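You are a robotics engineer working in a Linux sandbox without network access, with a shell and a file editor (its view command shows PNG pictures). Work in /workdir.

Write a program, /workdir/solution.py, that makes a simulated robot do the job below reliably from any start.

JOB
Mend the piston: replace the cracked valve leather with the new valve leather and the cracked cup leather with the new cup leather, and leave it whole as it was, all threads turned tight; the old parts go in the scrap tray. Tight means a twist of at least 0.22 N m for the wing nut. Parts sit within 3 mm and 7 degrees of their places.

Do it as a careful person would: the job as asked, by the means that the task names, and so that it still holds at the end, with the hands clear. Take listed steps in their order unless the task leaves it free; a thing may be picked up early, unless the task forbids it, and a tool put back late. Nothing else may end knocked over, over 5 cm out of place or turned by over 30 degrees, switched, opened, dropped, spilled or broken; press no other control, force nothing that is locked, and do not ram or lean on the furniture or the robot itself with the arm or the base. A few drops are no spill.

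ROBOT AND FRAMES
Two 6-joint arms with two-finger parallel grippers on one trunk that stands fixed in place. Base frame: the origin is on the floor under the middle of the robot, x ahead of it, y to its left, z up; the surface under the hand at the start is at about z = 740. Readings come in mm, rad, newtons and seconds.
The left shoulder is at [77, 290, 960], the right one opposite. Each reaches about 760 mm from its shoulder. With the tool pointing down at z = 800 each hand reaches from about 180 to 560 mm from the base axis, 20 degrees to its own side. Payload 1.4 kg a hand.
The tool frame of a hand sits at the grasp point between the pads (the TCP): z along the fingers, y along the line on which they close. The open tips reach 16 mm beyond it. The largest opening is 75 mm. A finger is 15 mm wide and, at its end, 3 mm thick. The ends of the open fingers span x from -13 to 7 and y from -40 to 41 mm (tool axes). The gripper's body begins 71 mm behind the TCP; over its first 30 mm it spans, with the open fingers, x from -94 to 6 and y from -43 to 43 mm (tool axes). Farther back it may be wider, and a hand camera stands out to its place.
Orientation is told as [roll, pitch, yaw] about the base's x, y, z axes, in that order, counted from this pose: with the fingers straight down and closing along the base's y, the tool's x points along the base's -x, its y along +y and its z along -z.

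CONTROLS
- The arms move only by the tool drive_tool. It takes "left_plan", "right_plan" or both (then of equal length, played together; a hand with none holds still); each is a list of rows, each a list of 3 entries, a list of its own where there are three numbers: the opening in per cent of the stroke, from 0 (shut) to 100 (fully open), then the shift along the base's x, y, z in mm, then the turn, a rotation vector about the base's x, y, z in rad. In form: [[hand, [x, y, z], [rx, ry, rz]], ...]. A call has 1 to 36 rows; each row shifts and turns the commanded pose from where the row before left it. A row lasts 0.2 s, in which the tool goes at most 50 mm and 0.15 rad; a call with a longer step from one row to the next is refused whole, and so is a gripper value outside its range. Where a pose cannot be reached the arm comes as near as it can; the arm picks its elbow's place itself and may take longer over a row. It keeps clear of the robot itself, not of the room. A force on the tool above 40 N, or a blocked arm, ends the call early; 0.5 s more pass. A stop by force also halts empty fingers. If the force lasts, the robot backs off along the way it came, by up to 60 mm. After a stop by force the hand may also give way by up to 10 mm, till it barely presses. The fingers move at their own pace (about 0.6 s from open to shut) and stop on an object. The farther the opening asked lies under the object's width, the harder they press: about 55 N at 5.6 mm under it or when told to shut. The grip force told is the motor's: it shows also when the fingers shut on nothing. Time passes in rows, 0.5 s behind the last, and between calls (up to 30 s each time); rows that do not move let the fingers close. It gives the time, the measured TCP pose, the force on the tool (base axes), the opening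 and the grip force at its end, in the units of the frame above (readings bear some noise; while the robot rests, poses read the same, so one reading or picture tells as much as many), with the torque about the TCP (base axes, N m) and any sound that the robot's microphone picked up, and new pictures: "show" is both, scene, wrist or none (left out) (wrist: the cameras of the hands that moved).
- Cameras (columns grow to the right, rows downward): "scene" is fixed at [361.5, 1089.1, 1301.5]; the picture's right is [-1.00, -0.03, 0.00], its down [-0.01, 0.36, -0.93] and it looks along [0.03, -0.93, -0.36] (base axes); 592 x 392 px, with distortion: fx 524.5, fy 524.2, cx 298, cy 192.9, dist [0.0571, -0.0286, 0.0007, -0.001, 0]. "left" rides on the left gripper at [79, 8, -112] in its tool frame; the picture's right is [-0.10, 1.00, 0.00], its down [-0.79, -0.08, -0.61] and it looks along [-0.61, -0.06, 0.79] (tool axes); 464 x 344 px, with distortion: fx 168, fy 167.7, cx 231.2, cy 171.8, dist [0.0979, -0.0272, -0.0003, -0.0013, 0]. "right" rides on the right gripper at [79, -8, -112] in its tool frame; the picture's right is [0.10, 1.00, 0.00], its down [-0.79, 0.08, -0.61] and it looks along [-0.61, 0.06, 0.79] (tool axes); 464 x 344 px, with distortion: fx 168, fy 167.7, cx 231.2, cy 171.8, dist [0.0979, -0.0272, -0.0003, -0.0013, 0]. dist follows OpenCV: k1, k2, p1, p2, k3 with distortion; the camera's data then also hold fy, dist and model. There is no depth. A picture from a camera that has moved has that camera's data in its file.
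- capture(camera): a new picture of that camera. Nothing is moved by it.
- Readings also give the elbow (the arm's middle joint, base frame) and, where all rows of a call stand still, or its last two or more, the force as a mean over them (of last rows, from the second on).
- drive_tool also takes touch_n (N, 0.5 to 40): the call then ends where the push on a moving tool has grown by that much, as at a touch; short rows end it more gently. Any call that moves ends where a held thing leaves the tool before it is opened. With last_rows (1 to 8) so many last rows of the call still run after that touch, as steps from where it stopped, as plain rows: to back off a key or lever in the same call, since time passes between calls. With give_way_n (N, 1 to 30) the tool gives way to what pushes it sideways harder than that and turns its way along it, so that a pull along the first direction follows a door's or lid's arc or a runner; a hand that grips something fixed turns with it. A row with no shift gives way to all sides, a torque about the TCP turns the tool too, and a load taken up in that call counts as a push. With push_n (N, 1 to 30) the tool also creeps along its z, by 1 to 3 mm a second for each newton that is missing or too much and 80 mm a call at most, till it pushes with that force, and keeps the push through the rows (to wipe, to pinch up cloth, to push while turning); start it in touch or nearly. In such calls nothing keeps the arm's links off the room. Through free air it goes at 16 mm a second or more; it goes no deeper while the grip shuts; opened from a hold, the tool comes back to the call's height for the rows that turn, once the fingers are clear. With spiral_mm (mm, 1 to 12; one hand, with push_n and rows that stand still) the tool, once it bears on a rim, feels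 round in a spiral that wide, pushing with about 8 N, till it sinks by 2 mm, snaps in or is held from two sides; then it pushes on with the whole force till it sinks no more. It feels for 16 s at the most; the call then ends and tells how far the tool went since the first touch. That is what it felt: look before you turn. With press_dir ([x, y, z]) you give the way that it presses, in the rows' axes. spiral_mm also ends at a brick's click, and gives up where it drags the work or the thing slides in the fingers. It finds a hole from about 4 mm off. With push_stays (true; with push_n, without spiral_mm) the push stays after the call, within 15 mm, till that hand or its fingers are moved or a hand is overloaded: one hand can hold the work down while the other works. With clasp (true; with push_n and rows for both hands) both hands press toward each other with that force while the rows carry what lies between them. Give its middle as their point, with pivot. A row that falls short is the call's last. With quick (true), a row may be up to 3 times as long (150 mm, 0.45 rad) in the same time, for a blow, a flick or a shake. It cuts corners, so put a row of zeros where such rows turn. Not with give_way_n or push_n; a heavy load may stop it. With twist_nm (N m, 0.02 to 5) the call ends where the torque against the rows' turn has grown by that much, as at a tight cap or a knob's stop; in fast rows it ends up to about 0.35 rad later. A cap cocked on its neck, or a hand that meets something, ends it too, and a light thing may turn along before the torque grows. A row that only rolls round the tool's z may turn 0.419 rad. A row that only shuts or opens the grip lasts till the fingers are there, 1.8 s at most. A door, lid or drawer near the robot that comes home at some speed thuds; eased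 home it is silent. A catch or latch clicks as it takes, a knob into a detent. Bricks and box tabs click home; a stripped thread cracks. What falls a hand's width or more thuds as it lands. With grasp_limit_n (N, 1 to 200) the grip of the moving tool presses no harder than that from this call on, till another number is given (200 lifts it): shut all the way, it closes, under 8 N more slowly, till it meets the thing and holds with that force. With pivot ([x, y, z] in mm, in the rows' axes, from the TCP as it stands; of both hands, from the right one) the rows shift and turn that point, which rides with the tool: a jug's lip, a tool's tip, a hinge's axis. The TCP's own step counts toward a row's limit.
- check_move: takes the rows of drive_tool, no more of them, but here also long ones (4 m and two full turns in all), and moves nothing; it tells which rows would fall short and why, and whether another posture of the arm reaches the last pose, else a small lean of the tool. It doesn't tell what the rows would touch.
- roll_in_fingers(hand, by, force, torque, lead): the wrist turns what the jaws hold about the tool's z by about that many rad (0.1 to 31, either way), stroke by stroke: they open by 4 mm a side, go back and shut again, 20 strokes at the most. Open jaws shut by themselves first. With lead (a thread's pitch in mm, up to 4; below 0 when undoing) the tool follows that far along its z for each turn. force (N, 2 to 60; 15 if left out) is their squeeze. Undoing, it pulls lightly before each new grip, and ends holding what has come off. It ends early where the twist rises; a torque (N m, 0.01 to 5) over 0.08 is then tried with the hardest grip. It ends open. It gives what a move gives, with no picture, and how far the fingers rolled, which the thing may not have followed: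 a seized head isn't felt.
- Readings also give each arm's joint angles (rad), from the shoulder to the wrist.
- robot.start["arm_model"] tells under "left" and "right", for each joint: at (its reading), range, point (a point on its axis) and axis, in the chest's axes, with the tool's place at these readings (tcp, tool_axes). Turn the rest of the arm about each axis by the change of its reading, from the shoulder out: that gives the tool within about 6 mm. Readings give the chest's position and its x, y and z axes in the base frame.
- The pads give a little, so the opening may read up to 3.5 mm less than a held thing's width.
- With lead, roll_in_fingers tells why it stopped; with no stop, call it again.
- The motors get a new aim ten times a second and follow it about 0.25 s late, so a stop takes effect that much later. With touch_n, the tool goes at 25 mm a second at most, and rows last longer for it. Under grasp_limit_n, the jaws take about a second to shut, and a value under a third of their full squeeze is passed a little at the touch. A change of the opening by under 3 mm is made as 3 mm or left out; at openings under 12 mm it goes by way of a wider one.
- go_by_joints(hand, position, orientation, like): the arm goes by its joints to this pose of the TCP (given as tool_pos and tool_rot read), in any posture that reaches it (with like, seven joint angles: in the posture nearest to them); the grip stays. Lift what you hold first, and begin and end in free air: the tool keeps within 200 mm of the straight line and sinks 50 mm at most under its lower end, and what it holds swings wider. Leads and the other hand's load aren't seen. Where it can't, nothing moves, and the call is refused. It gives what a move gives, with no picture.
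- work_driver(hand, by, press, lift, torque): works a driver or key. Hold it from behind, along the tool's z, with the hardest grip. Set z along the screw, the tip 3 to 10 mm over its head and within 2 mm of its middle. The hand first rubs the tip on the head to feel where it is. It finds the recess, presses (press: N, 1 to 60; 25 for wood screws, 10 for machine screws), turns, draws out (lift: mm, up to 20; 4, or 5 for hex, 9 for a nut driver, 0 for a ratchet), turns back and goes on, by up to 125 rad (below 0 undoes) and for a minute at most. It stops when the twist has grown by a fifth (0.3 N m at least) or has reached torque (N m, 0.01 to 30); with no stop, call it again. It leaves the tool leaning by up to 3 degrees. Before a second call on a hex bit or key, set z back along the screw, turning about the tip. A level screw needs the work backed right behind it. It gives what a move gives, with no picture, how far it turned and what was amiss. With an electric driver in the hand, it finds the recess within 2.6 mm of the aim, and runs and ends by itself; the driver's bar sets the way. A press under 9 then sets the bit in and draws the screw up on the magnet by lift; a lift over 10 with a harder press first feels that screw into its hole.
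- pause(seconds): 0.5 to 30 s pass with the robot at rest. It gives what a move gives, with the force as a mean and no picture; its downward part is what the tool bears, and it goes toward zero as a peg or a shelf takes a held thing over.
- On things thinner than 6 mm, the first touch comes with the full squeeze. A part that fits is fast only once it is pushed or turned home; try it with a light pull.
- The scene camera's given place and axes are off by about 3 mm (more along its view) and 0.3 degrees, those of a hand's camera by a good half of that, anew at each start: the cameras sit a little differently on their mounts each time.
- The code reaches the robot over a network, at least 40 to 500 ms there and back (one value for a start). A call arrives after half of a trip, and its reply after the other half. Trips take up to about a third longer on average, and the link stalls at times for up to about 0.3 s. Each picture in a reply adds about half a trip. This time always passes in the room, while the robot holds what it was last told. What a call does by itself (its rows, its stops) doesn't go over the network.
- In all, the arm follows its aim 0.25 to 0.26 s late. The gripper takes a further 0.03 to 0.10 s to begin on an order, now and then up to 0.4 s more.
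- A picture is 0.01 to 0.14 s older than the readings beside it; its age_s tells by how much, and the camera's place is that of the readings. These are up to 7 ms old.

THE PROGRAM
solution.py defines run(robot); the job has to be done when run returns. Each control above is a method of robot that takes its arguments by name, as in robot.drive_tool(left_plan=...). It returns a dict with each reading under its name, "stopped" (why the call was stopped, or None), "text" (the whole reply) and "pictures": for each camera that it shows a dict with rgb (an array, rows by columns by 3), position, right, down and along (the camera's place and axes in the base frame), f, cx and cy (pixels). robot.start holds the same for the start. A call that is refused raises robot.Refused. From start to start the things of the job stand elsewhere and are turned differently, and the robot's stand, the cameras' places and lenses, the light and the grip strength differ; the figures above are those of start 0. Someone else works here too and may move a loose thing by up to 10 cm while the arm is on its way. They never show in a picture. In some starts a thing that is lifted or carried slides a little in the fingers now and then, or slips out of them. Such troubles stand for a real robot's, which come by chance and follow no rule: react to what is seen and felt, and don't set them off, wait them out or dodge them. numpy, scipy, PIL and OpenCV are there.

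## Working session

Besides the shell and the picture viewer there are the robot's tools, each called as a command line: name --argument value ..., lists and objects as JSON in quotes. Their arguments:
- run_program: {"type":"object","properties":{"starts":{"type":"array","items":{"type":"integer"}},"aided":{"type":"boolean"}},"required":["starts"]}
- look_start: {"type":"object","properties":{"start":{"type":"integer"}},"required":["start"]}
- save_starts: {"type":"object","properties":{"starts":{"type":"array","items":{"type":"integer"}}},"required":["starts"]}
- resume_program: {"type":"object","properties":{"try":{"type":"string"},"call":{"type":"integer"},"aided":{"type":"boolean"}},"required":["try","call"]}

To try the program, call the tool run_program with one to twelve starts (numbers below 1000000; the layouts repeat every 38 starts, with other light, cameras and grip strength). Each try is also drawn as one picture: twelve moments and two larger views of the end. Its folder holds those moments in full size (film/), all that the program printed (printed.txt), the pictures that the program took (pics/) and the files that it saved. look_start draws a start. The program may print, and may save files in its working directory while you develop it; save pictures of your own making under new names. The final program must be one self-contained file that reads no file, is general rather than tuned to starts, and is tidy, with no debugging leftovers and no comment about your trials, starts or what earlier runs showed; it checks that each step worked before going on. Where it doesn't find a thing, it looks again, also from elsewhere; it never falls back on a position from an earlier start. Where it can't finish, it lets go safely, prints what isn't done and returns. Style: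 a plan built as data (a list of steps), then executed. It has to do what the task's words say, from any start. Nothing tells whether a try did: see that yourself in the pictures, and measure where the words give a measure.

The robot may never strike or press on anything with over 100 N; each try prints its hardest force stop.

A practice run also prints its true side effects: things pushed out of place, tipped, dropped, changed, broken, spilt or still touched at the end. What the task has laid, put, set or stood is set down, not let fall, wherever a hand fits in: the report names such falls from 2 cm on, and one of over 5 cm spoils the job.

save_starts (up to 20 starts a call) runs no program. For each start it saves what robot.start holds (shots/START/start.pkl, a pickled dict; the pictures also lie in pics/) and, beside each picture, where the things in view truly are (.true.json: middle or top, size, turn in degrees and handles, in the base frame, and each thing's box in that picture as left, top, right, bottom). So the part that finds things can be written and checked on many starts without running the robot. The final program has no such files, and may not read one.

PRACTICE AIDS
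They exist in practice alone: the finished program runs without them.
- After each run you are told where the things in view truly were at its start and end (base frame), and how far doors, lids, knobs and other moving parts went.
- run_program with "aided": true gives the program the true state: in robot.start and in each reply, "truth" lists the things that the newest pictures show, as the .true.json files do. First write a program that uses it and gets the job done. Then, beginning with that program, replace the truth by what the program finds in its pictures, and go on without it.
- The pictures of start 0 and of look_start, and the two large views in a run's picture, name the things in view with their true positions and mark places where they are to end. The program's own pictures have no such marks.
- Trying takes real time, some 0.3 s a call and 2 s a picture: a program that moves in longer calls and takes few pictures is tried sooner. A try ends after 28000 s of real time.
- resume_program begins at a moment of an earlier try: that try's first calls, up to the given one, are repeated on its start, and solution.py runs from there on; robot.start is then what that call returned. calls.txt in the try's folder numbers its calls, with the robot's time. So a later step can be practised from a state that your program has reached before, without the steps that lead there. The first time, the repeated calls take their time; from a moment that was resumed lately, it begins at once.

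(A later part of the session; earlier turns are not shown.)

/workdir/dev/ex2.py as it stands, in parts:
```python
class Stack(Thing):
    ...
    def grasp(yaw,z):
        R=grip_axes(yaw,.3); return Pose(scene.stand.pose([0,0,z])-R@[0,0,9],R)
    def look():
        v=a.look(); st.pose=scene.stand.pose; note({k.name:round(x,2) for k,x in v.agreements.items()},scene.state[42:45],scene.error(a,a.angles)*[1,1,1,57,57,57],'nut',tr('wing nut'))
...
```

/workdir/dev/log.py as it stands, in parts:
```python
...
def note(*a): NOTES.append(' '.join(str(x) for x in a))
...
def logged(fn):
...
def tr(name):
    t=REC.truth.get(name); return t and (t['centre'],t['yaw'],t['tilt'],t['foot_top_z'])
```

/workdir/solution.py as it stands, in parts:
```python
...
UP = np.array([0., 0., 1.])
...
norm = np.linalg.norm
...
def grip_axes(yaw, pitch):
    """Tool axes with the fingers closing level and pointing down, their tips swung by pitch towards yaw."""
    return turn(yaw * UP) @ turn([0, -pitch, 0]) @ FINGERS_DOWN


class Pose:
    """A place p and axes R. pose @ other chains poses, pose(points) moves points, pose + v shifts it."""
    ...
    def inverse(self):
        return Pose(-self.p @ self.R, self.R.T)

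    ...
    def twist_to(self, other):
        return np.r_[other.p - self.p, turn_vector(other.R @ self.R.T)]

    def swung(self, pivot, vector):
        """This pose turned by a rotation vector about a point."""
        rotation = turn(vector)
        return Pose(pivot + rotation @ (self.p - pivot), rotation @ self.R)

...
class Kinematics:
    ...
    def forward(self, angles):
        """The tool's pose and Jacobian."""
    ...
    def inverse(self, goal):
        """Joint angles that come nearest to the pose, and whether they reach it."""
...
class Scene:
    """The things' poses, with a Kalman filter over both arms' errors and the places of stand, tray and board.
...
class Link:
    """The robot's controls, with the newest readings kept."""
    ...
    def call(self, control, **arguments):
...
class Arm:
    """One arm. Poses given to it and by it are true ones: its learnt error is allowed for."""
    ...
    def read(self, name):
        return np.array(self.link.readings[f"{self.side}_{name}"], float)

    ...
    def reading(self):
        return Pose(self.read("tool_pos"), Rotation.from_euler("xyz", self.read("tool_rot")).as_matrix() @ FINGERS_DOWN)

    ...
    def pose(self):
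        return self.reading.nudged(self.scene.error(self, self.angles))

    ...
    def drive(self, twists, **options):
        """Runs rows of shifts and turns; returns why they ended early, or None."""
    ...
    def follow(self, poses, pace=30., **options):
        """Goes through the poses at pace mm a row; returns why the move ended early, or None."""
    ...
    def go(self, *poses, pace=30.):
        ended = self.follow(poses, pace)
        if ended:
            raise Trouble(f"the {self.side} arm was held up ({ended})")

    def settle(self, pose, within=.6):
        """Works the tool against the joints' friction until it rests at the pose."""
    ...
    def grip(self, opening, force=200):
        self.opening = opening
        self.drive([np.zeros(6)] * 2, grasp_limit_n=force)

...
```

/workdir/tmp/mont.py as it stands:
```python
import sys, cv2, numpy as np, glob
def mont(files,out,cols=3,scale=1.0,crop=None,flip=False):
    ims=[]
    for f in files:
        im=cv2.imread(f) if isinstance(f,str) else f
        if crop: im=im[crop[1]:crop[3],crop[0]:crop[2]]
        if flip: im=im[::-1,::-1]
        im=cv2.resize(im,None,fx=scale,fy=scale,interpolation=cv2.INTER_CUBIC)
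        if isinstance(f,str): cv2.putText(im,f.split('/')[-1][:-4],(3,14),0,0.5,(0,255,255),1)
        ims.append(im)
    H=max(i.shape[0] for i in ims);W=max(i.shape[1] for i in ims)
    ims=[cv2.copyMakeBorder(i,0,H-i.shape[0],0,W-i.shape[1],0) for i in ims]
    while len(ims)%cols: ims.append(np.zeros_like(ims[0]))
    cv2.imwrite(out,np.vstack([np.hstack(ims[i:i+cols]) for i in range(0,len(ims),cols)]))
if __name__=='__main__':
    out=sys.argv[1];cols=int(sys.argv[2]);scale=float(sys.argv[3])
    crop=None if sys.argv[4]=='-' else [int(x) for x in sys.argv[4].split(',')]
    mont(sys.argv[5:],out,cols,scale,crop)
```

```bash
cd /workdir; cat $(ls -d runs/* | tail -1)/notes.txt | cut -c1-230 | head -70
```

```text
   #1 t1.4 l 4r g75 d[-14.5  79.5  14.9] rz-0.29  -> [300.2, 187.1, 1000.2] F [2.6, -1.5, 2.6] Tz 0.05 w 75.1 0.1  
   #2 t2.8 r 4r g75 d[ -4.7 -54.9  -9.2] rz0.29  -> [300.3, -189.1, 999.4] F [-0.1, -1.0, -0.2] Tz 0.01 w 75.1 0.1  
   #3 capture left
calib True [  78.63    6.94 -111.47]
   #4 capture left
scrap tray True
{'scrap tray': 0.86}
piston's stand True
{"piston's stand": 0.87, 'scrap tray': 0.89}
peg board True
{"piston's stand": 0.86, 'scrap tray': 0.9, 'peg board': 0.75}
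{} [ 460.03  -57.05    0.09  496.68 -240.56    0.09  464.38  155.11   -0.13] [ 0.4  -0.11  2.5   0.04 -0.05 -0.01]
   #5 capture right
calib True [  79.46   -5.18 -111.81]
   #6 capture right
{"piston's stand": 0.9, 'scrap tray': 0.94, 'peg board': 0.57} [ 438.24  -69.28    0.    459.09 -256.43    0.    460.61  142.24   -0.21] [ 1.3  -1.35  5.17 -0.05 -0.02  0.06]
   #7 t8.1 l 8r g75 d[-29.2 231.3 -42.3] rz0.79  -> [270.6, 420.6, 957.1] F [-2.1, -3.0, -2.1] Tz 0.04 w 75.1 0.0  
   #8 t10.3 r 8r g75 d[ 133.7  120.2 -126.1] rz0.19  -> [430.8, -72.4, 874.1] F [-0.4, 0.0, 1.2] Tz -0.1 w 75.1 0.1  
   #9 capture right
{"piston's stand": 0.96, 'scrap tray': 0.78, 'peg board': 0.61} [438.93 -68.59   0.01] [ 4.3   0.82  1.44 -2.38 -1.74  4.3 ] nut ([435.0, -70.0, 808.0], -90.0, 0, [796.0, 820.0])
   #10 t13.6 r 12r g75 d[  3.5   5.5 -16.7] rz-1.57  -> [436.6, -64.8, 858.3] F [-3.5, -3.6, -0.1] Tz 0.06 w 75.1 0.0  
   #11 capture right
{"piston's stand": 0.96, 'scrap tray': 0.82, 'peg board': 0.53} [438.71 -70.79   0.01] [ 2.35  0.26  1.34 -2.12  0.1   4.67] nut ([435.0, -70.0, 808.0], -90.0, 0, [796.0, 820.0])
   #12 t19.3 r 24r g75 d[-0.8 -7.9 -0.7] rz3.12  -> [435.2, -71.9, 856.8] F [-5.9, -3.2, -0.5] Tz -0.07 w 75.1 0.1  
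   #13 capture right
{"piston's stand": 0.87, 'peg board': 0.49} [438.36 -72.62   0.01] [ 7.06  1.11 -0.03 -0.69 -1.97  4.85] nut ([435.0, -70.0, 808.0], -90.0, 0, [796.0, 820.0])
   #14 t21.0 r 4r g60 d[-4.  -3.4 -8.5] rz-0.53  -> [430.5, -73.7, 845.0] F [2.5, 1.0, -0.1] Tz 0.06 w 59.9 0.0  
   #15 capture right
{"piston's stand": 0.89, 'peg board': 0.61} [438.59 -72.53   0.01] [ 5.91 -0.44 -1.07 -1.29 -2.19  4.73] nut ([435.0, -70.0, 808.0], -90.0, 0, [796.0, 820.0])
   #16 t22.5 r 3r g60 d[  2.2  -1.3 -24.6] rz-0.01  -> [434.6, -73.9, 825.2] F [3.0, 0.0, 1.4] Tz 0.06 w 59.9 0.1  
   #17 t23.3 r 1r g60 d[-1.9 -0.7 -5. ] rz0.00  -> [432.2, -74.9, 819.4] F [-0.6, -0.1, 0.8] Tz -0.01 w 59.9 0.0  
   #18 t24.1 r 1r g60 d[0.4 0.3 0.6] rz0.00  -> [433.0, -75.3, 819.9] F [4.6, 2.6, -0.3] Tz -0.07 w 59.9 0.0  
   #19 t25.0 r 1r g60 d[-0.2  0.6  0.2] rz0.00  -> [432.4, -75.0, 819.5] F [-0.4, -0.5, -0.9] Tz 0.0 w 59.9 0.0  
   #20 t25.8 r 1r g60 d[0.1 0.3 0.3] rz0.00  -> [432.3, -74.5, 818.3] F [-0.1, 0.2, -0.9] Tz -0.03 w 59.9 0.2  
   #21 t26.6 r 1r g60 d[0.2 0.  1. ] rz-0.00  -> [431.9, -74.4, 817.8] F [-2.3, -1.2, 0.8] Tz 0.04 w 59.9 0.1  
   #22 t27.4 r 1r g60 d[0.4 0.  1.3] rz-0.00  -> [432.9, -74.2, 819.4] F [-3.1, -1.7, -0.8] Tz 0.03 w 59.9 0.1  
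   #23 capture right
{"piston's stand": 0.86, 'peg board': 0.45} [438.5  -72.56   0.01] [ 6.75 -1.08 -0.14 -1.15 -2.24  4.65] nut ([435.0, -70.0, 808.0], -90.0, 0, [796.0, 820.0])
   #24 t28.5 r 1r g60 d[-1.1  0.1  0.3] rz-0.00  -> [430.9, -75.1, 818.5] F [5.1, 2.6, 0.0] Tz 0.0 w 59.9 0.0  
   #25 t29.3 r 1r g60 d[0.7 0.8 0.9] rz-0.00  -> [430.4, -75.3, 817.9] F [-4.2, -2.6, -0.3] Tz -0.03 w 59.9 0.1  
   #26 t30.1 r 1r g60 d[1.  0.8 1.2] rz-0.00  -> [433.1, -74.8, 820.5] F [5.5, 2.7, -0.7] Tz -0.02 w 59.9 0.1  
   #27 t31.0 r 1r g60 d[-0.7  0.4 -0.6] rz0.00  -> [432.6, -73.3, 820.1] F [1.3, 0.8, 0.7] Tz 0.01 w 59.9 0.1  
   #28 t31.8 r 1r g60 d[-0.4 -0.5 -0.3] rz0.00  -> [432.0, -74.1, 820.2] F [-1.7, -0.9, -0.1] Tz -0.01 w 59.9 0.1  
   #29 t33.2 r 2r g0 d[0. 0. 0.] rz0.00 {'grasp_limit_n': 200} -> [431.7, -74.4, 820.3] F [-1.3, -1.4, 0.2] Tz 0.01 w 16.3 59.2  
   #30 capture right
{"piston's stand": 0.85, 'peg board': 0.64} [438.5  -72.51   0.01] [ 7.07 -2.06 -0.61 -1.21 -2.16  4.62] nut ([435.0, -70.0, 808.0], -90.0, 0, [796.0, 820.0])
   #31 t35.1 r 5r g0 d[ 1.3  0.1 -0.3] rz0.54  -> [434.0, -76.5, 820.8] F [3.0, 1.3, -0.3] Tz -0.08 w 16.3 59.2  
stroke 0 None
   #32 capture right
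{"piston's stand": 0.84, 'peg board': 0.42} [438.65 -72.73   0.01] [ 6.68  0.55 -0.49 -1.08 -1.95  4.88] nut ([435.0, -70.0, 808.0], -60.0, 0, [796.0, 820.0])
   #33 t36.7 r 8r g0 d[ 0.  0. 16.] rz0.00 {'touch_n': 5} -> [433.5, -75.8, 820.5] F [-0.3, 0.8, 1.0] Tz -0.02 w 16.3 59.5 stopped in row 4 (right hand): the force on the tool changed by as much as was asked; the commanded pose no
pull stopped in row 4 (right hand): the force on the tool changed by as much as was asked; the commanded pose now lies on the row's line, as far along as the tool got [-0.51  0.7  -0.26]
   #34 t37.6 r 1r g0 d[-0.  -0.  -0.6] rz0.00  -> [433.8, -76.0, 820.6] F [2.7, 0.8, 0.2] Tz -0.04 w 16.3 59.0  
   #35 t39.0 r 2r g62 d[0. 0. 0.] rz0.00 {'grasp_limit_n': 200} -> [434.4, -74.4, 821.5] F [-0.8, -0.8, 0.3] Tz -0.03 w 61.8 0.1  
   #36 t44.7 r 25r g62 d[ 1.6  5.3 -2.2] rz-3.14  -> [435.3, -68.3, 820.1] F [-5.5, -4.5, 0.4] Tz 0.06 w 61.8 0.0  
   #37 capture right
{"piston's stand": 0.95, 'scrap tray': 0.97, 'peg board': 0.5} [438.62 -72.87   0.01] [ 1.79 -1.42  1.37 -1.86 -0.57  4.92] nut ([435.0, -70.0, 808.0], -60.0, 0, [796.0, 820.0])
   #38 t45.8 r 1r g62 d[ 0.1 -0.9 -1.9] rz-0.00  -> [436.7, -68.2, 819.7] F [-0.5, 0.0, 0.1] Tz 0.04 w 61.8 0.0  
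   #39 t46.6 r 1r g62 d[-1.  -0.8 -1.2] rz-0.00  -> [435.8, -68.7, 818.2] F [0.6, -0.7, 1.3] Tz 0.01 w 61.8 0.1  
   #40 t47.8 r 2r g0 d[0. 0. 0.] rz0.00 {'grasp_limit_n': 200} -> [435.9, -69.7, 817.8] F [-2.5, -0.7, -0.2] Tz 0.0 w 16.3 58.7  
   #41 t54.0 r 27r g0 d[-2.8 -5.7  0.8] rz3.14  -> [432.7, -75.8, 818.4] F [-5.8, -2.3, 0.3] Tz -0.09 w 16.3 59.0  
stroke 1 None
   #42 capture right
{"piston's stand": 0.83, 'peg board': 0.43} [438.56 -72.95   0.01] [ 7.41  0.25  0.5  -0.89 -2.01  4.83] nut ([435.0, -70.0, 809.0], 120.0, 0, [797.0, 821.0])
   #43 t55.6 r 8r g0 d[ 0.  0. 16.] rz0.00 {'touch_n': 5} -> [433.6, -76.2, 819.0] F [4.6, 1.8, 1.3] Tz -0.03 w 16.3 59.5 stopped in row 3 (right hand): the force on the tool changed by as much as was asked; the commanded pose now
pull stopped in row 3 (right hand): the force on the tool changed by as much as was asked; the commanded pose now lies on the row's line, as far along as the tool got [ 0.86 -0.43  0.62]
   #44 t56.4 r 1r g0 d[-0.9  0.5 -0. ] rz0.00  -> [432.2, -76.1, 818.9] F [-2.4, 0.2, -2.6] Tz 0.01 w 16.3 58.9  
   #45 t57.9 r 2r g62 d[0. 0. 0.] rz0.00 {'grasp_limit_n': 200} -> [431.1, -76.0, 820.1] F [-1.6, -0.3, 0.1] Tz -0.01 w 61.8 0.1  
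   #46 t63.5 r 25r g62 d[ 4.3  6.8 -1.6] rz-3.14  -> [435.1, -69.3, 820.5] F [-2.2, -0.5, 0.4] Tz 0.06 w 61.8 0.0  
   #47 capture right
```

```bash
cd /workdir; D=$(ls -d runs/* | tail -1); grep -E "nut|^pull" $D/notes.txt | sed -e 's/.*nut (/(/' -e 's/stopped in.*got//' | tail -22 | tr '\n' ' '; ls $D/pics/*right.png | xargs -n1 basename | tr '\n' ' '; python3 tmp/mont.py tmp/v.png 3 3 150,80,320,220 $(ls $D/pics/*right.png | sed -n '8p;9p;11p;12p;27p;28p')
```

```text
([435.0, -70.0, 810.0], -61.0, 0, [798.0, 822.0]) pull  [-0.23  0.66  0.12] ([435.0, -70.0, 810.0], -61.0, 0, [798.0, 822.0]) ([435.0, -70.0, 810.0], 119.0, 0, [798.0, 822.0]) pull  [ 0.29 -0.02  0.08] ([435.0, -70.0, 810.0], 119.0, 0, [798.0, 822.0]) ([435.0, -70.0, 811.0], -61.0, 0, [799.0, 823.0]) pull  [0.47 0.15 0.19] ([435.0, -70.0, 811.0], -61.0, 0, [799.0, 823.0]) ([435.0, -70.0, 812.0], 119.0, 0, [800.0, 824.0]) pull  [0.43 0.51 0.  ] ([435.0, -70.0, 812.0], 120.0, 0, [800.0, 824.0]) ([435.0, -70.0, 813.0], -61.0, 0, [801.0, 825.0]) pull  [-0.3   0.39  0.19] ([435.0, -70.0, 813.0], -61.0, 0, [801.0, 825.0]) ([435.0, -70.0, 813.0], 120.0, 0, [801.0, 825.0]) pull  [-0.13  1.8   0.71] ([435.0, -70.0, 813.0], 120.0, 0, [801.0, 825.0]) ([435.0, -70.0, 814.0], -60.0, 0, [802.0, 826.0]) pull  [-0.59  0.79 -0.17] ([435.0, -70.0, 814.0], -60.0, 0, [802.0, 826.0]) ([435.0, -70.0, 814.0], -60.0, 0, [802.0, 826.0]) 000_right.png 005_right.png 007_right.png 010_right.png 013_right.png 016_right.png 018_right.png 027_right.png 035_right.png 037_right.png 044_right.png 050_right.png 056_right.png 067_right.png 073_right.png 084_right.png 090_right.png 097_right.png 103_right.png 111_right.png 117_right.png 127_right.png 133_right.png 140_right.png 146_right.png 152_right.png 157_right.png 159_right.png 
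```

View /workdir/tmp/v.png

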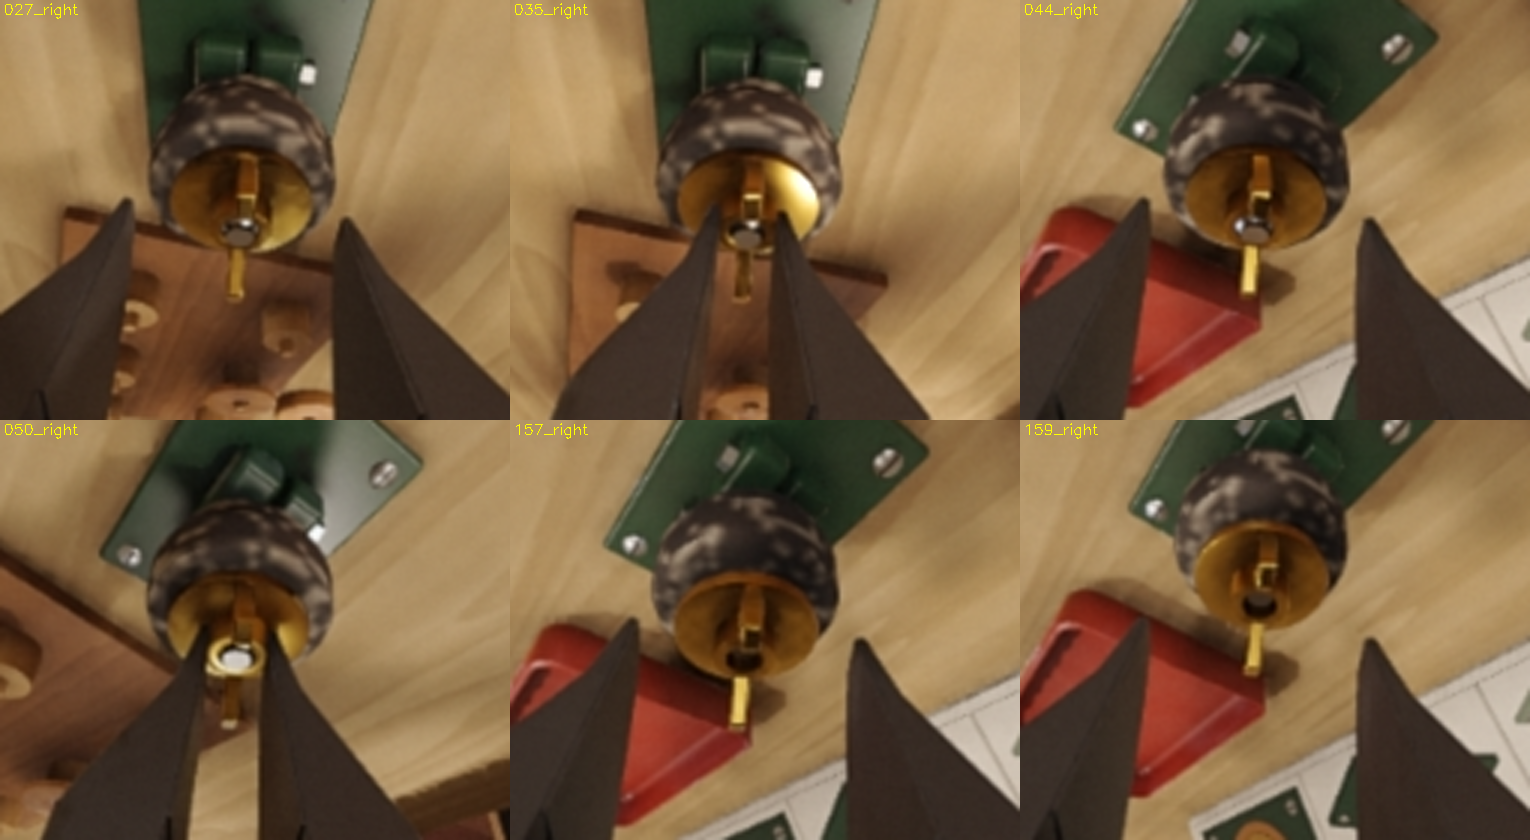

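```bash
cd /workdir; python3 - <<'E'
s=open('dev/ex2.py').read()
head=s[:s.index("    z=71")]
open('dev/ex_head.py','w').write(head)
open('dev/ex3.py','w').write(head+'''
    note('CREEP')
    p0=a.reading.p
    def rep(t): note('C',t,a.reading.p-p0,a.read('ft_force'))
    for i in range(4): link.call('pause',seconds=.5); rep('pause')
    for i in range(4): a.drive([np.zeros(6)]); rep('still')
    for i in range(8): a.drive([np.r_[.5,0,0,0,0,0]]); rep('+x.5')
    for i in range(3): link.call('pause',seconds=.5); rep('pause')
    for i in range(8): a.drive([np.r_[-.5,0,0,0,0,0]]); rep('-x.5')
    for i in range(4): a.drive([np.r_[0,0,-1,0,0,0]]*3); rep('-z3')
    for i in range(3): a.drive([np.zeros(6)]*5); rep('still5')
    z=71
    a.go(grasp(y0,z),pace=10); a.settle(grasp(y0,z)); look()
    for k in range(30):
        a.settle(grasp(y0,z),1.5)
        a.grip(0,200 if k<1 else 20)
        dz=(az+1.57-y0)/6.283*1.5; n=int((az+1.57-y0)/.12)+2
        a.follow([grasp(y,h) for y,h in np.linspace([y0,z],[az+1.57,z+dz],n)[1:]]); z+=dz
        p0=a.pose.p
        e=a.drive([np.r_[0,0,2.,0,0,0]]*8,touch_n=5); note('pull',k,z,a.pose.p-p0,tr('wing nut'))
        if a.pose.p[2]-p0[2]>9: break
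        a.follow([grasp(az+1.57,z)])
        a.grip(62)
        y0=az-1.57
        a.follow([grasp(y,z) for y in np.linspace(az+1.57,y0,26)[1:]])
        if k%4==0: look()
    look(); a.go(a.pose+15*UP); look()
    a.go(grasp(az+1.57,z+10),pace=10); a.settle(grasp(az+1.57,z+10)); look(); a.settle(grasp(az+1.57,z+10))
    note('TOUCH',a.drive([np.r_[0,0,-1.5,0,0,0]]*14,touch_n=5),a.pose([0,0,9])-scene.stand.pose.p); look()
    for k in range(30):
        e=a.follow([grasp(y,h) for y,h in np.linspace([az+1.57,z-(3 if k<2 else 0)],[az-1.57,z-.75-(3 if k<2 else 0)],28)[1:]],twist_nm=.3); z-=.75
        note('ON',k,z,a.pose([0,0,9])-scene.stand.pose.p,e,tr('wing nut'),a.read('wrist_torque'))
        if e: break
        if k<3:
            p0=a.pose.p; e=a.drive([np.r_[0,0,2.,0,0,0]]*8,touch_n=5); note('pull',k,z,a.pose.p-p0,tr('wing nut')); a.follow([grasp(az-1.57,z)])
        a.grip(62)
        a.follow([grasp(y,z) for y in np.linspace(az-1.57,az+1.57,26)[1:]])
        if k%4==0: look()
        a.settle(grasp(az+1.57,z),1.5); a.grip(0)
    for i in range(16):
        a.drive([a.pose.twist_to(a.pose.swung(a.pose([0,0,9]),-.04*UP))]); note('MORE',np.degrees(a.pose.yaw).round(1),tr('wing nut'),a.read('wrist_torque'),a.width)
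    a.grip(62); a.go(a.pose+30*UP); look()
run=logged(main)
''')
E
cat src/[a-e]_*.py dev/log.py dev/ex3.py > solution.py
```

```text
(no output)
```

run_program --starts '[2]' --aided true

```text
start 2: the program ran to its end; ended at 873 s after 377 calls; force stops 1, the hardest at 48 N; side effects: none; picture: runs/006_start2/film.png
truly, at the start (base frame, mm): new valve leather middle [417.0, 148.0, 772.0], turned -102.0 degrees; valve seat middle [435.0, -70.0, 783.0], turned -90.0 degrees; new cup leather middle [355.0, 225.0, 747.0], turned -74.0 degrees; wing nut middle [435.0, -70.0, 808.0], turned -90.0 degrees; cracked valve leather middle [435.0, -70.0, 772.0], turned -90.0 degrees; cracked cup leather middle [435.0, -70.0, 789.0], turned -90.0 degrees; scrap tray top [455.0, -255.0, 744.0], turned -90.0 degrees; peg board middle [459.0, 139.0, 759.0], turned -102.0 degrees; scrap tray middle [455.0, -255.0, 754.0], turned -90.0 degrees; pump piston leaflet middle [691.0, -201.0, 873.0], turned -92.0 degrees
truly, at the end (base frame, mm): new valve leather middle [417.0, 148.0, 772.0], turned -102.0 degrees; valve seat middle [435.0, -70.0, 783.0], turned -90.0 degrees; new cup leather middle [355.0, 225.0, 747.0], turned -74.0 degrees; wing nut middle [435.0, -70.0, 816.0], turned -174.0 degrees; cracked valve leather middle [435.0, -70.0, 772.0], turned -90.0 degrees; cracked cup leather middle [435.0, -70.0, 789.0], turned -90.0 degrees; scrap tray top [455.0, -255.0, 744.0], turned -90.0 degrees; scrap tray middle [455.0, -255.0, 754.0], turned -90.0 degrees; peg board middle [459.0, 139.0, 759.0], turned -102.0 degrees; pump piston leaflet middle [691.0, -201.0, 873.0], turned -92.0 degrees
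^
  File "solution.py", line 610, in go
    raise Trouble(f"the {self.side} arm was held up ({ended})")
<run_path>.Trouble: the right arm was held up (right hand out of reach, approached as far as the arm can: row 2 (row 2: joint 4 at its end (1 is at the shoulder); short by 16.0 mm and 0.017 rad))
```

```bash
cd /workdir; D=$(ls -d runs/* | tail -1); grep -E "^(C|pull|TOUCH|ON|MORE|Trace)" $D/notes.txt | cut -c1-250 | sed -E 's/(\.[0-9]{2})[0-9]+/\1/g; s/\[435.0, -70.0,/[/; s/\.0\b//g'; grep -o "\[('.*" $D/notes.txt | sort | uniq -c | head
```

```text
CREEP
C pause [-0.8  0.1 -0.3] [0.8 0.3 1.5]
C pause [-0.8  0.1 -0.3] [ 1.4  1.  -0.1]
C pause [-0.8  0.1 -0.3] [ 1.9  0.2 -0.5]
C pause [-0.8  0.1 -0.3] [ 1.5  0.5 -1.1]
C still [-0.8  0.1 -0.3] [1.2 1.6 0.3]
C still [-0.8  0.1 -0.3] [ 1.8  0.  -0.2]
C still [-0.8  0.1 -0.3] [ 1.5  1.  -1.2]
C still [-0.8  0.1 -0.3] [ 2.5 -0.6  0.2]
C +x.5 [-0.7 -0.1 -0.3] [ 0.5  0.3 -0.6]
C +x.5 [-0.7 -0.1 -0.5] [-0.3 -0.5 -0.3]
C +x.5 [0.2 0.1 0.4] [-0.7 -0.4 -0.1]
C +x.5 [ 1.1 -0.2  0.6] [-0.6 -0.4  0. ]
C +x.5 [ 1.1 -0.2  0.7] [-1.1 -0.9  0.1]
C +x.5 [3.5 0.5 1.9] [-3.9 -1.8 -0.4]
C +x.5 [4.4 1.2 2.7] [-1.7 -0.5  0.1]
C +x.5 [4.4 1.2 2.8] [-1.5 -0.7 -0.1]
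C pause [4.4 1.2 2.8] [-1.4 -0.3  0.6]
C pause [4.4 1.2 2.8] [-2.3  0.4  0.4]
C pause [4.4 1.2 2.8] [-1.5 -1.2 -0.3]
C -x.5 [4.4 1.2 2.8] [-2.4 -0.2  0.7]
C -x.5 [4.2 1.6 2.8] [-0.8  0.5  0.9]
C -x.5 [4.2 1.6 2.8] [0.4 0.2 1.3]
C -x.5 [3.9 1.2 2.6] [0.1 0.7 0.3]
C -x.5 [1.8 0.7 0.5] [ 0.8  0.6 -0.4]
C -x.5 [1.8 0.7 0.5] [ 0.7 -0.1 -0.3]
C -x.5 [ 0.7  0.1 -0.4] [2.1 0.4 0.3]
C -x.5 [ 0.2  0.2 -0.7] [1.1 0.9 0.4]
C -z3 [-0.1  0.8 -2.5] [-4.2 -2.9  0.1]
C -z3 [ 1.2  1.2 -2.8] [ 0.7 -0.9  0. ]
C -z3 [ 0.7  0.4 -5.7] [ 0.5 -0.9  0.7]
C -z3 [ 0.4 -0.4 -7.9] [-1.3 -0.2 -0.1]
C still5 [ 0.4 -0.4 -7.8] [-1.  -0.3  0.4]
C still5 [ 0.4 -0.4 -7.8] [-0.6  0.4  0.5]
C still5 [ 0.4 -0.4 -7.8] [-1.1 -0.3 -0.3]
pull 0 71.12 [-0.3   1.01 -0.08] ([ 808], -60, 0, [796, 820])
pull 1 71.87 [-0.2  -0.21 -0.3 ] ([ 809], 119, 0, [797, 821])
pull 2 72.62 [ 0.1  -0.2  -0.11] ([ 810], -62, 0, [798, 822])
pull 3 73.37 [-1.8  -1.01 -0.45] ([ 810], 102, 0, [798, 822])
pull 4 74.12 [ 0.59 -0.82  0.57] ([ 811], -82, 0, [799, 823])
pull 5 74.87 [ 0.1  -0.42 -0.31] ([ 812], 91, 0, [800, 824])
pull 6 75.62 [ 1.08 -0.72  0.18] ([ 812], -87, 0, [800, 824])
pull 7 76.37 [-0.   0.3 -0. ] ([ 813], 88, 0, [801, 825])
pull 8 77.12 [ 0.4  -0.31  0.3 ] ([ 814], -85, 0, [802, 826])
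pull 9 77.87 [ 0.39 -0.22  0.09] ([ 815], 90, 0, [803, 827])
pull 10 78.62 [ 0.11  0.91 -0.09] ([ 815], -98, 0, [803, 827])
pull 11 79.37 [ 0.89 -1.42  0.09] ([ 816], 90, 0, [804, 828])
pull 12 80.12 [0.1  0.91 0.4 ] ([ 817], -90, 0, [805, 829])
pull 13 80.87 [ 0.98 -1.43  2.28] ([ 819], 95, 1, [807, 832])
pull 14 81.62 [-0.2  0.3  1.3] ([434, -70, 820], -84, 1, [808, 833])
pull 15 82.37 [-0.3   0.5   0.59] ([ 817], -82, 0, [805, 829])
pull 16 83.12 [ 0.5  -1.72 -0.3 ] ([ 817], 95, 1, [805, 830])
pull 17 83.87 [ 1.19 -1.63  1.89] ([435, -69, 821], -85, 1, [809, 834])
pull 18 84.62 [-0.81 -0.48  3.58] ([434, -70, 822], 91, 0, [809, 834])
pull 19 85.37 [-1.18  2.62  0.19] ([ 817], 89, 0, [805, 829])
pull 20 86.12 [ 0.69 -0.72  2.09] ([ 819], -94, 0, [807, 831])
pull 21 86.86 [ 1.09 -0.71  0.39] ([ 818], 84, 0, [806, 830])
pull 22 87.61 [-0.31 -0.    4.47] ([434, -70, 822], -95, 3, [808, 835])
pull 23 88.36 [ 0.09 -0.4  -0.2 ] ([ 817], -41, 0, [805, 829])
pull 24 89.11 [-1.    0.61  2.08] ([ 817], -41, 0, [805, 829])
pull 25 89.86 [ 0.89 -0.71  5.29] ([ 817], -45, 0, [805, 829])
pull 26 90.61 [-2.2  -0.8   1.36] ([ 817], -45, 0, [805, 829])
pull 27 91.36 [ 0.09 -0.22  0.86] ([ 817], -45, 0, [805, 829])
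pull 28 92.11 [-0.   -0.52  0.09] ([ 817], -45, 0, [805, 829])
pull 29 92.86 [-0.7   1.51  3.5 ] ([ 817], -45, 0, [805, 829])
TOUCH stopped in row 4 (right hand): the force on the tool changed by as much as was asked; the commanded pose now lies on the row's line, as far along as the tool got [ -1.23   0.66 101.13]
ON 0 92.11 [ 1.6  -1.29 92.47] None ([ 817], -45, 0, [805, 829]) [0.05 0.01 0.03]
pull 0 92.11 [ 1.58 -0.2   2.09] ([ 817], -45, 0, [805, 829])
ON 1 91.36 [ 1.1  -0.58 87.39] None ([ 817], -45, 0, [805, 829]) [-0.03  0.05  0.04]
pull 1 91.36 [-3.39 -0.99  9.65] ([ 817], -45, 0, [805, 829])
ON 2 90.61 [ 0.3  -0.95 89.89] None ([ 817], -45, 0, [805, 829]) [0.09 0.01 0.02]
pull 2 90.61 [ 0.39 -1.4   2.32] ([ 817], -45, 0, [805, 829])
ON 3 89.86 [-0.   -0.53 89.56] None ([ 817], -45, 0, [805, 829]) [ 0.05 -0.04  0.02]
ON 4 89.11 [ 1.98 -1.86 88.38] None ([ 817], -45, 0, [805, 829]) [-0.01  0.01  0.02]
ON 5 88.36 [-0.06 -1.66 87.69] None ([ 817], -41, 0, [805, 829]) [ 0.11 -0.02  0.02]
ON 6 87.61 [ 1.13  0.67 87.05] None ([ 817], -43, 0, [805, 829]) [-0.04 -0.05  0.05]
ON 7 86.86 [ 0.05  0.53 86.12] None ([ 817], -43, 0, [805, 829]) [0.04 0.01 0.06]
ON 8 86.11 [ 3.34  0.44 86.26] None ([ 817], -61, 0, [805, 829]) [ 0.05 -0.01  0.07]
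ON 9 85.36 [-0.17 -0.3  84.  ] None ([ 817], -104, 0, [805, 829]) [ 0.08  0.   -0.02]
ON 10 84.61 [18.55 11.93 92.62] stopped in row 18 (right hand): the force on the tool passed its limit at 48 N (the readings are from after the stop); the commanded pose is now the measured one ([ 816], -155, 0, [804, 8
MORE 27.6 ([ 816], -156, 0, [804, 828]) [ 0.42 -0.1   0.08] 5.2
MORE 27.6 ([ 816], -156, 0, [804, 828]) [0.34 0.   0.09] 5.2
MORE 24.7 ([ 816], -159, 0, [804, 828]) [ 0.84 -0.65  0.07] 5.2
MORE 24.8 ([ 816], -159, 0, [804, 828]) [ 0.96 -0.86 -0.02] 5.2
MORE 21.6 ([ 816], -162, 0, [804, 828]) [0.25 0.02 0.13] 5.2
MORE 21.6 ([ 816], -162, 0, [804, 828]) [0.25 0.09 0.04] 5.2
MORE 19.1 ([ 816], -165, 0, [804, 828]) [0.09 0.14 0.1 ] 5.2
MORE 19.3 ([ 816], -165, 0, [804, 828]) [0.16 0.14 0.11] 5.2
MORE 16.5 ([ 816], -168, 0, [804, 828]) [0.15 0.17 0.1 ] 5.2
MORE 16.5 ([ 816], -168, 0, [804, 828]) [0.19 0.11 0.06] 5.2
MORE 13.9 ([ 816], -170, 0, [804, 828]) [0.16 0.13 0.1 ] 5.2
MORE 14 ([ 816], -170, 0, [804, 828]) [0.16 0.13 0.08] 5.2
MORE 11.5 ([ 816], -172, 0, [804, 828]) [0.17 0.05 0.13] 5.2
MORE 11.5 ([ 816], -172, 0, [804, 828]) [0.17 0.12 0.06] 5.2
MORE 8.9 ([ 816], -174, 0, [804, 828]) [0.16 0.07 0.06] 4.8
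MORE 8.9 ([ 816], -174, 0, [804, 828]) [0.11 0.1  0.06] 4.8
Traceback (most recent call last):
```

```bash
cd /workdir; D=$(ls -d runs/* | tail -1); grep -B9 -A1 "^ON 10" $D/notes.txt | cut -c1-190;  grep -B9 "^pull 3 " $D/notes.txt | cut -c1-170; python3 - <<'E'
import pickle,glob
L=pickle.load(open('runs/006_start2/log.pkl','rb'))
for i,(n,k,o) in enumerate(L):
    if o.get('stopped') and '48' in o['stopped']:
        for j in range(i-5,i+3): print(j,L[j][2].get('right_joint angles'),L[j][2].get('right_tool_rot'),L[j][2].get("right joints allow a turn about the tool's z of"))
E
```

```text
   #351 t844.8 r 26r g62 d[-19.1 -15.3  -8.4] rz3.14  -> [404.6, -96.7, 831.6] F [-4.2, -3.8, 6.9] Tz -0.12 w 61.0 0.1  
   #352 t846.0 r 3r g62 d[27.7 21.8  1.7] rz0.02  -> [414.4, -90.8, 836.4] F [-7.7, -5.3, 6.5] Tz -0.06 w 61.0 0.0  
   #353 t847.0 r 2r g62 d[14.5 12.8 -1.8] rz0.01  -> [415.6, -88.7, 836.8] F [-2.6, -5.1, 10.7] Tz 0.02 w 60.7 0.1  
   #354 t848.1 r 2r g62 d[11.9  9.7 -1.8] rz0.01  -> [416.1, -87.5, 836.4] F [-4.3, -5.6, 14.2] Tz -0.02 w 60.3 0.0  
   #355 t849.2 r 2r g62 d[ 9.9  7.6 -1.3] rz0.01  -> [416.4, -86.9, 835.9] F [-6.1, -6.9, 16.4] Tz -0.05 w 60.3 0.1  
   #356 t850.2 r 2r g62 d[ 9.7  7.3 -1.1] rz0.01  -> [416.6, -86.4, 835.3] F [-17.0, -13.8, 17.6] Tz -0.14 w 59.9 0.1  
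   #357 t851.2 r 2r g62 d[ 9.6  6.9 -0.7] rz0.01  -> [417.3, -85.8, 835.2] F [-11.6, -11.6, 21.3] Tz -0.02 w 59.9 0.2  
   #358 t852.8 r 2r g0 d[0. 0. 0.] rz0.00 {'grasp_limit_n': 200} -> [423.4, -82.4, 836.4] F [-12.1, -11.4, 22.3] Tz 0.14 w 11.8 59.3  
   #359 t857.1 r 27r g0 d[12.9 13.4 -4. ] rz-3.14 {'twist_nm': 0.3} -> [451.0, -54.5, 837.0] F [3.0, 3.1, 3.5] Tz 0.07 w 5.5 58.7 stopped in row 18 (right hand): the force on the tool passed
ON 10 84.61682821111756 [18.55 11.93 92.62] stopped in row 18 (right hand): the force on the tool passed its limit at 48 N (the readings are from after the stop); the commanded pose is now t
   #360 t857.9 r 1r g0 d[0.1 0.1 0. ] rz-0.04  -> [451.9, -55.0, 837.4] F [1.2, -0.3, 1.9] Tz 0.08 w 5.2 59.0  [('stops so far', '1, the hardest at 48 N')]
   #78 t108.9 r 8r g0 d[ 0.  0. 16.] rz0.00 {'touch_n': 5} -> [433.5, -76.3, 819.8] F [-1.3, -0.9, 0.0] Tz -0.01 w 16.6 16.3 stopped in row 2 (right hand): the force on t
pull 2 72.6264971590723 [ 0.1  -0.2  -0.11] ([435.0, -70.0, 810.0], -62.0, 0, [798.0, 822.0])
   #79 t109.7 r 1r g0 d[-0.2  1.6  1. ] rz0.01  -> [433.3, -76.0, 819.8] F [-3.7, -0.9, -1.2] Tz -0.03 w 16.6 15.9  
   #80 t111.1 r 2r g62 d[0. 0. 0.] rz0.00 {'grasp_limit_n': 200} -> [433.1, -74.3, 820.1] F [-0.3, 0.3, -0.1] Tz -0.02 w 61.4 0.0  
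   #81 t116.8 r 25r g62 d[2.9 5.9 0.3] rz-3.14  -> [435.7, -67.7, 822.6] F [-2.0, -2.5, 0.5] Tz 0.07 w 61.4 0.2  
   #82 t117.6 r 1r g62 d[ 0.4 -0.9 -2.1] rz-0.01  -> [436.6, -69.4, 819.9] F [-3.4, -1.7, 0.4] Tz -0.01 w 61.4 0.1  
   #83 t120.4 r 2r g0 d[0. 0. 0.] rz0.00 {'grasp_limit_n': 20} -> [435.9, -69.4, 818.5] F [-1.2, -0.1, -0.3] Tz 0.0 w 39.2 16.4  
   #84 t127.1 r 27r g0 d[-2.6 -5.3  3. ] rz3.14  -> [434.2, -73.3, 823.0] F [4.7, 2.8, -1.0] Tz 0.03 w 21.5 0.0 stopped in row 27 (right hand): the held thing left the to
   #85 t128.0 r 8r g0 d[ 0.  0. 16.] rz0.00 {'touch_n': 5} -> [432.4, -74.3, 822.6] F [-3.3, -0.3, 0.0] Tz 0.04 w 17.4 16.9 stopped in row 2 (right hand): the force on th
pull 3 73.37613904988879 [-1.8  -1.01 -0.45] ([435.0, -70.0, 810.0], 102.0, 0, [798.0, 822.0])
354 [0.51, 0.735, 0.0, 1.379, 1.11, 1.244, -1.496] [0.11, -0.319, 1.974] [3.665, -0.349]
355 [0.51, 0.728, 0.0, 1.389, 1.096, 1.244, -1.496] [0.101, -0.319, 1.978] [3.665, -0.349]
356 [0.511, 0.733, 0.0, 1.386, 1.098, 1.244, -1.496] [0.103, -0.319, 1.977] [3.665, -0.349]
357 [0.511, 0.733, 0.0, 1.384, 1.096, 1.244, -1.499] [0.099, -0.319, 1.984] [3.665, -0.349]
358 [0.511, 0.733, 0.0, 1.379, 1.079, 1.244, -1.513] [0.07, -0.323, 2.006] [3.665, -0.349]
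359 [0.689, 1.278, 0.0, 0.435, 1.534, 2.007, 0.291] [-0.447, -0.021, 0.426] [1.745, -2.443]
360 [0.682, 1.274, 0.0, 0.435, 1.534, 2.002, 0.312] [-0.442, -0.033, 0.4] [1.745, 0.0]
361 [0.682, 1.276, 0.0, 0.435, 1.534, 2.002, 0.312] [-0.442, -0.031, 0.4] [1.745, -2.443]
```

```bash
cd /workdir; cat > dev/ex4.py <<'E'
def main(robot):
    link=Link(robot); scene=Scene([]); b,a=[Arm(link,scene,s) for s in('left','right')]
    b.go(Pose([270,420,960],grip_axes(.4,0)))
    base=Pose([440,-60,890],grip_axes(.55,.3))
    a.go(base); cmd=base
    rng=np.random.default_rng(1); Z=np.zeros(6)
    def dither(amp,n,hold=1,sg=(1,1,1,1,1,1)):
        J=a.kinematics.forward(a.kinematics.inverse(cmd)[0])[1]
        d=J@(np.array([.007,.009,.009,.015,.015,.015])*sg)*amp
        pos=[0]+[(-1)**k*(1-k/n) for k in range(n) for _ in range(hold)]+[0]
        return [d*x for x in np.diff(pos)]
    V={'plain':lambda:[Z]*2,'d1_6':lambda:dither(1,6)+[Z],'d1_10':lambda:dither(1,10)+[Z],'d2_12':lambda:dither(2,12)+[Z],'d1_8h':lambda:dither(1,8,2)+[Z],
       'd1_10s':lambda:dither(1,10,1,(1,1,-1,1,1,1))+[Z],'d.5_8':lambda:dither(.5,8)+[Z]}
    for name,f in V.items():
        E=[]
        for k in range(8):
            t=base+rng.uniform(-12,12,3); tw=cmd.twist_to(t); cmd=t
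            a.drive([tw/3]*3+f()); p=a.reading; link.call('pause',seconds=.5)
            E.append(np.r_[t.twist_to(a.reading)*[1,1,1,57,57,57],norm(p.p-a.reading.p)])
        note('R',name,'mean',np.mean(E,0),'sd',np.std(E,0)[:6])
run=logged(main)
E
cat src/[a-e]_*.py dev/log.py dev/ex4.py > solution.py
```

```text
(no output)
```

run_program --starts '[2,22]'

```text
start 2: the program ran to its end; ended at 259 s after 114 calls; force stops 0; side effects: none; picture: runs/007_start2/film.png
truly, at the start (base frame, mm): new valve leather middle [417.0, 148.0, 772.0], turned -102.0 degrees; valve seat middle [435.0, -70.0, 783.0], turned -90.0 degrees; new cup leather middle [355.0, 225.0, 747.0], turned -74.0 degrees; wing nut middle [435.0, -70.0, 808.0], turned -90.0 degrees; cracked valve leather middle [435.0, -70.0, 772.0], turned -90.0 degrees; cracked cup leather middle [435.0, -70.0, 789.0], turned -90.0 degrees; scrap tray top [455.0, -255.0, 744.0], turned -90.0 degrees; peg board middle [459.0, 139.0, 759.0], turned -102.0 degrees; scrap tray middle [455.0, -255.0, 754.0], turned -90.0 degrees; pump piston leaflet middle [691.0, -201.0, 873.0], turned -92.0 degrees
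truly, at the end (base frame, mm): new valve leather middle [417.0, 148.0, 772.0], turned -102.0 degrees; valve seat middle [435.0, -70.0, 783.0], turned -90.0 degrees; new cup leather middle [355.0, 225.0, 747.0], turned -74.0 degrees; wing nut middle [435.0, -70.0, 808.0], turned -90.0 degrees; cracked valve leather middle [435.0, -70.0, 772.0], turned -90.0 degrees; cracked cup leather middle [435.0, -70.0, 789.0], turned -90.0 degrees; scrap tray top [455.0, -255.0, 744.0], turned -90.0 degrees; scrap tray middle [455.0, -255.0, 754.0], turned -90.0 degrees; peg board middle [459.0, 139.0, 759.0], turned -102.0 degrees; pump piston leaflet middle [691.0, -201.0, 873.0], turned -92.0 degrees

start 22: the program ran to its end; ended at 253 s after 114 calls; force stops 0; side effects: none; picture: runs/007_start22/film.png
truly, at the start (base frame, mm): new valve leather middle [451.0, 158.0, 772.0], turned -91.0 degrees; new cup leather middle [334.0, 142.0, 747.0], turned 80.0 degrees; wing nut middle [435.0, -20.0, 808.0], turned -90.0 degrees; cracked cup leather middle [435.0, -20.0, 789.0], turned -90.0 degrees; scrap tray top [455.0, -205.0, 744.0], turned -90.0 degrees; peg board middle [493.0, 157.0, 759.0], turned -91.0 degrees; scrap tray middle [455.0, -205.0, 754.0], turned -90.0 degrees
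truly, at the end (base frame, mm): new valve leather middle [451.0, 158.0, 772.0], turned -91.0 degrees; new cup leather middle [334.0, 142.0, 747.0], turned 80.0 degrees; wing nut middle [435.0, -20.0, 808.0], turned -90.0 degrees; cracked valve leather middle [435.0, -20.0, 772.0], turned -90.0 degrees; cracked cup leather middle [435.0, -20.0, 789.0], turned -90.0 degrees; scrap tray top [455.0, -205.0, 744.0], turned -90.0 degrees; scrap tray middle [455.0, -205.0, 754.0], turned -90.0 degrees; peg board middle [493.0, 157.0, 759.0], turned -91.0 degrees; pump piston leaflet middle [781.0, -113.0, 873.0], turned -80.0 degrees
```

```bash
cd /workdir; grep -h "^R" runs/007*/notes.txt
```

```text
R plain mean [-0.26 -0.02 -1.15 -0.22  0.21  0.08  0.01] sd [1.09 0.95 2.44 0.18 0.21 0.1 ]
R d1_6 mean [-0.99  0.6   0.03 -0.02  0.14  0.08  0.08] sd [0.53 0.82 1.07 0.1  0.19 0.09]
R d1_10 mean [-1.41  0.32 -1.37 -0.12  0.15  0.05  0.09] sd [0.38 0.54 0.36 0.04 0.07 0.06]
R d2_12 mean [-1.92  0.61  0.5  -0.01  0.09  0.02  0.26] sd [0.83 0.47 1.23 0.09 0.15 0.07]
R d1_8h mean [-2.66  0.66 -1.21 -0.12  0.19  0.09  0.05] sd [0.94 0.58 1.22 0.1  0.11 0.07]
R d1_10s mean [-1.79  0.91 -0.72 -0.07  0.12  0.01  0.  ] sd [0.44 0.5  0.92 0.08 0.18 0.12]
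R d.5_8 mean [-2.04  0.89 -1.53 -0.04  0.07 -0.2   0.  ] sd [0.66 0.59 0.93 0.12 0.1  0.11]
R plain mean [ 0.39  0.03 -1.33 -0.06  0.28 -0.03  0.  ] sd [1.22 1.02 2.1  0.16 0.25 0.1 ]
R d1_6 mean [-0.53  0.77 -0.75  0.11  0.11  0.13  0.07] sd [0.4  0.51 0.73 0.06 0.16 0.11]
R d1_10 mean [-0.77  1.02 -0.66  0.07  0.13  0.08  0.07] sd [0.57 0.39 0.71 0.13 0.11 0.08]
R d2_12 mean [-1.38  0.94 -1.98  0.01  0.19  0.01  0.27] sd [0.49 0.4  0.8  0.09 0.15 0.08]
R d1_8h mean [-1.67  1.13 -1.79  0.08  0.12  0.05  0.19] sd [0.62 0.72 0.69 0.11 0.1  0.09]
R d1_10s mean [-2.08  0.99 -2.14  0.06  0.15 -0.02  0.15] sd [0.53 0.17 0.37 0.11 0.11 0.09]
R d.5_8 mean [-2.09  0.91 -1.74  0.04  0.09 -0.14  0.  ] sd [0.43 0.53 1.08 0.08 0.13 0.12]
```

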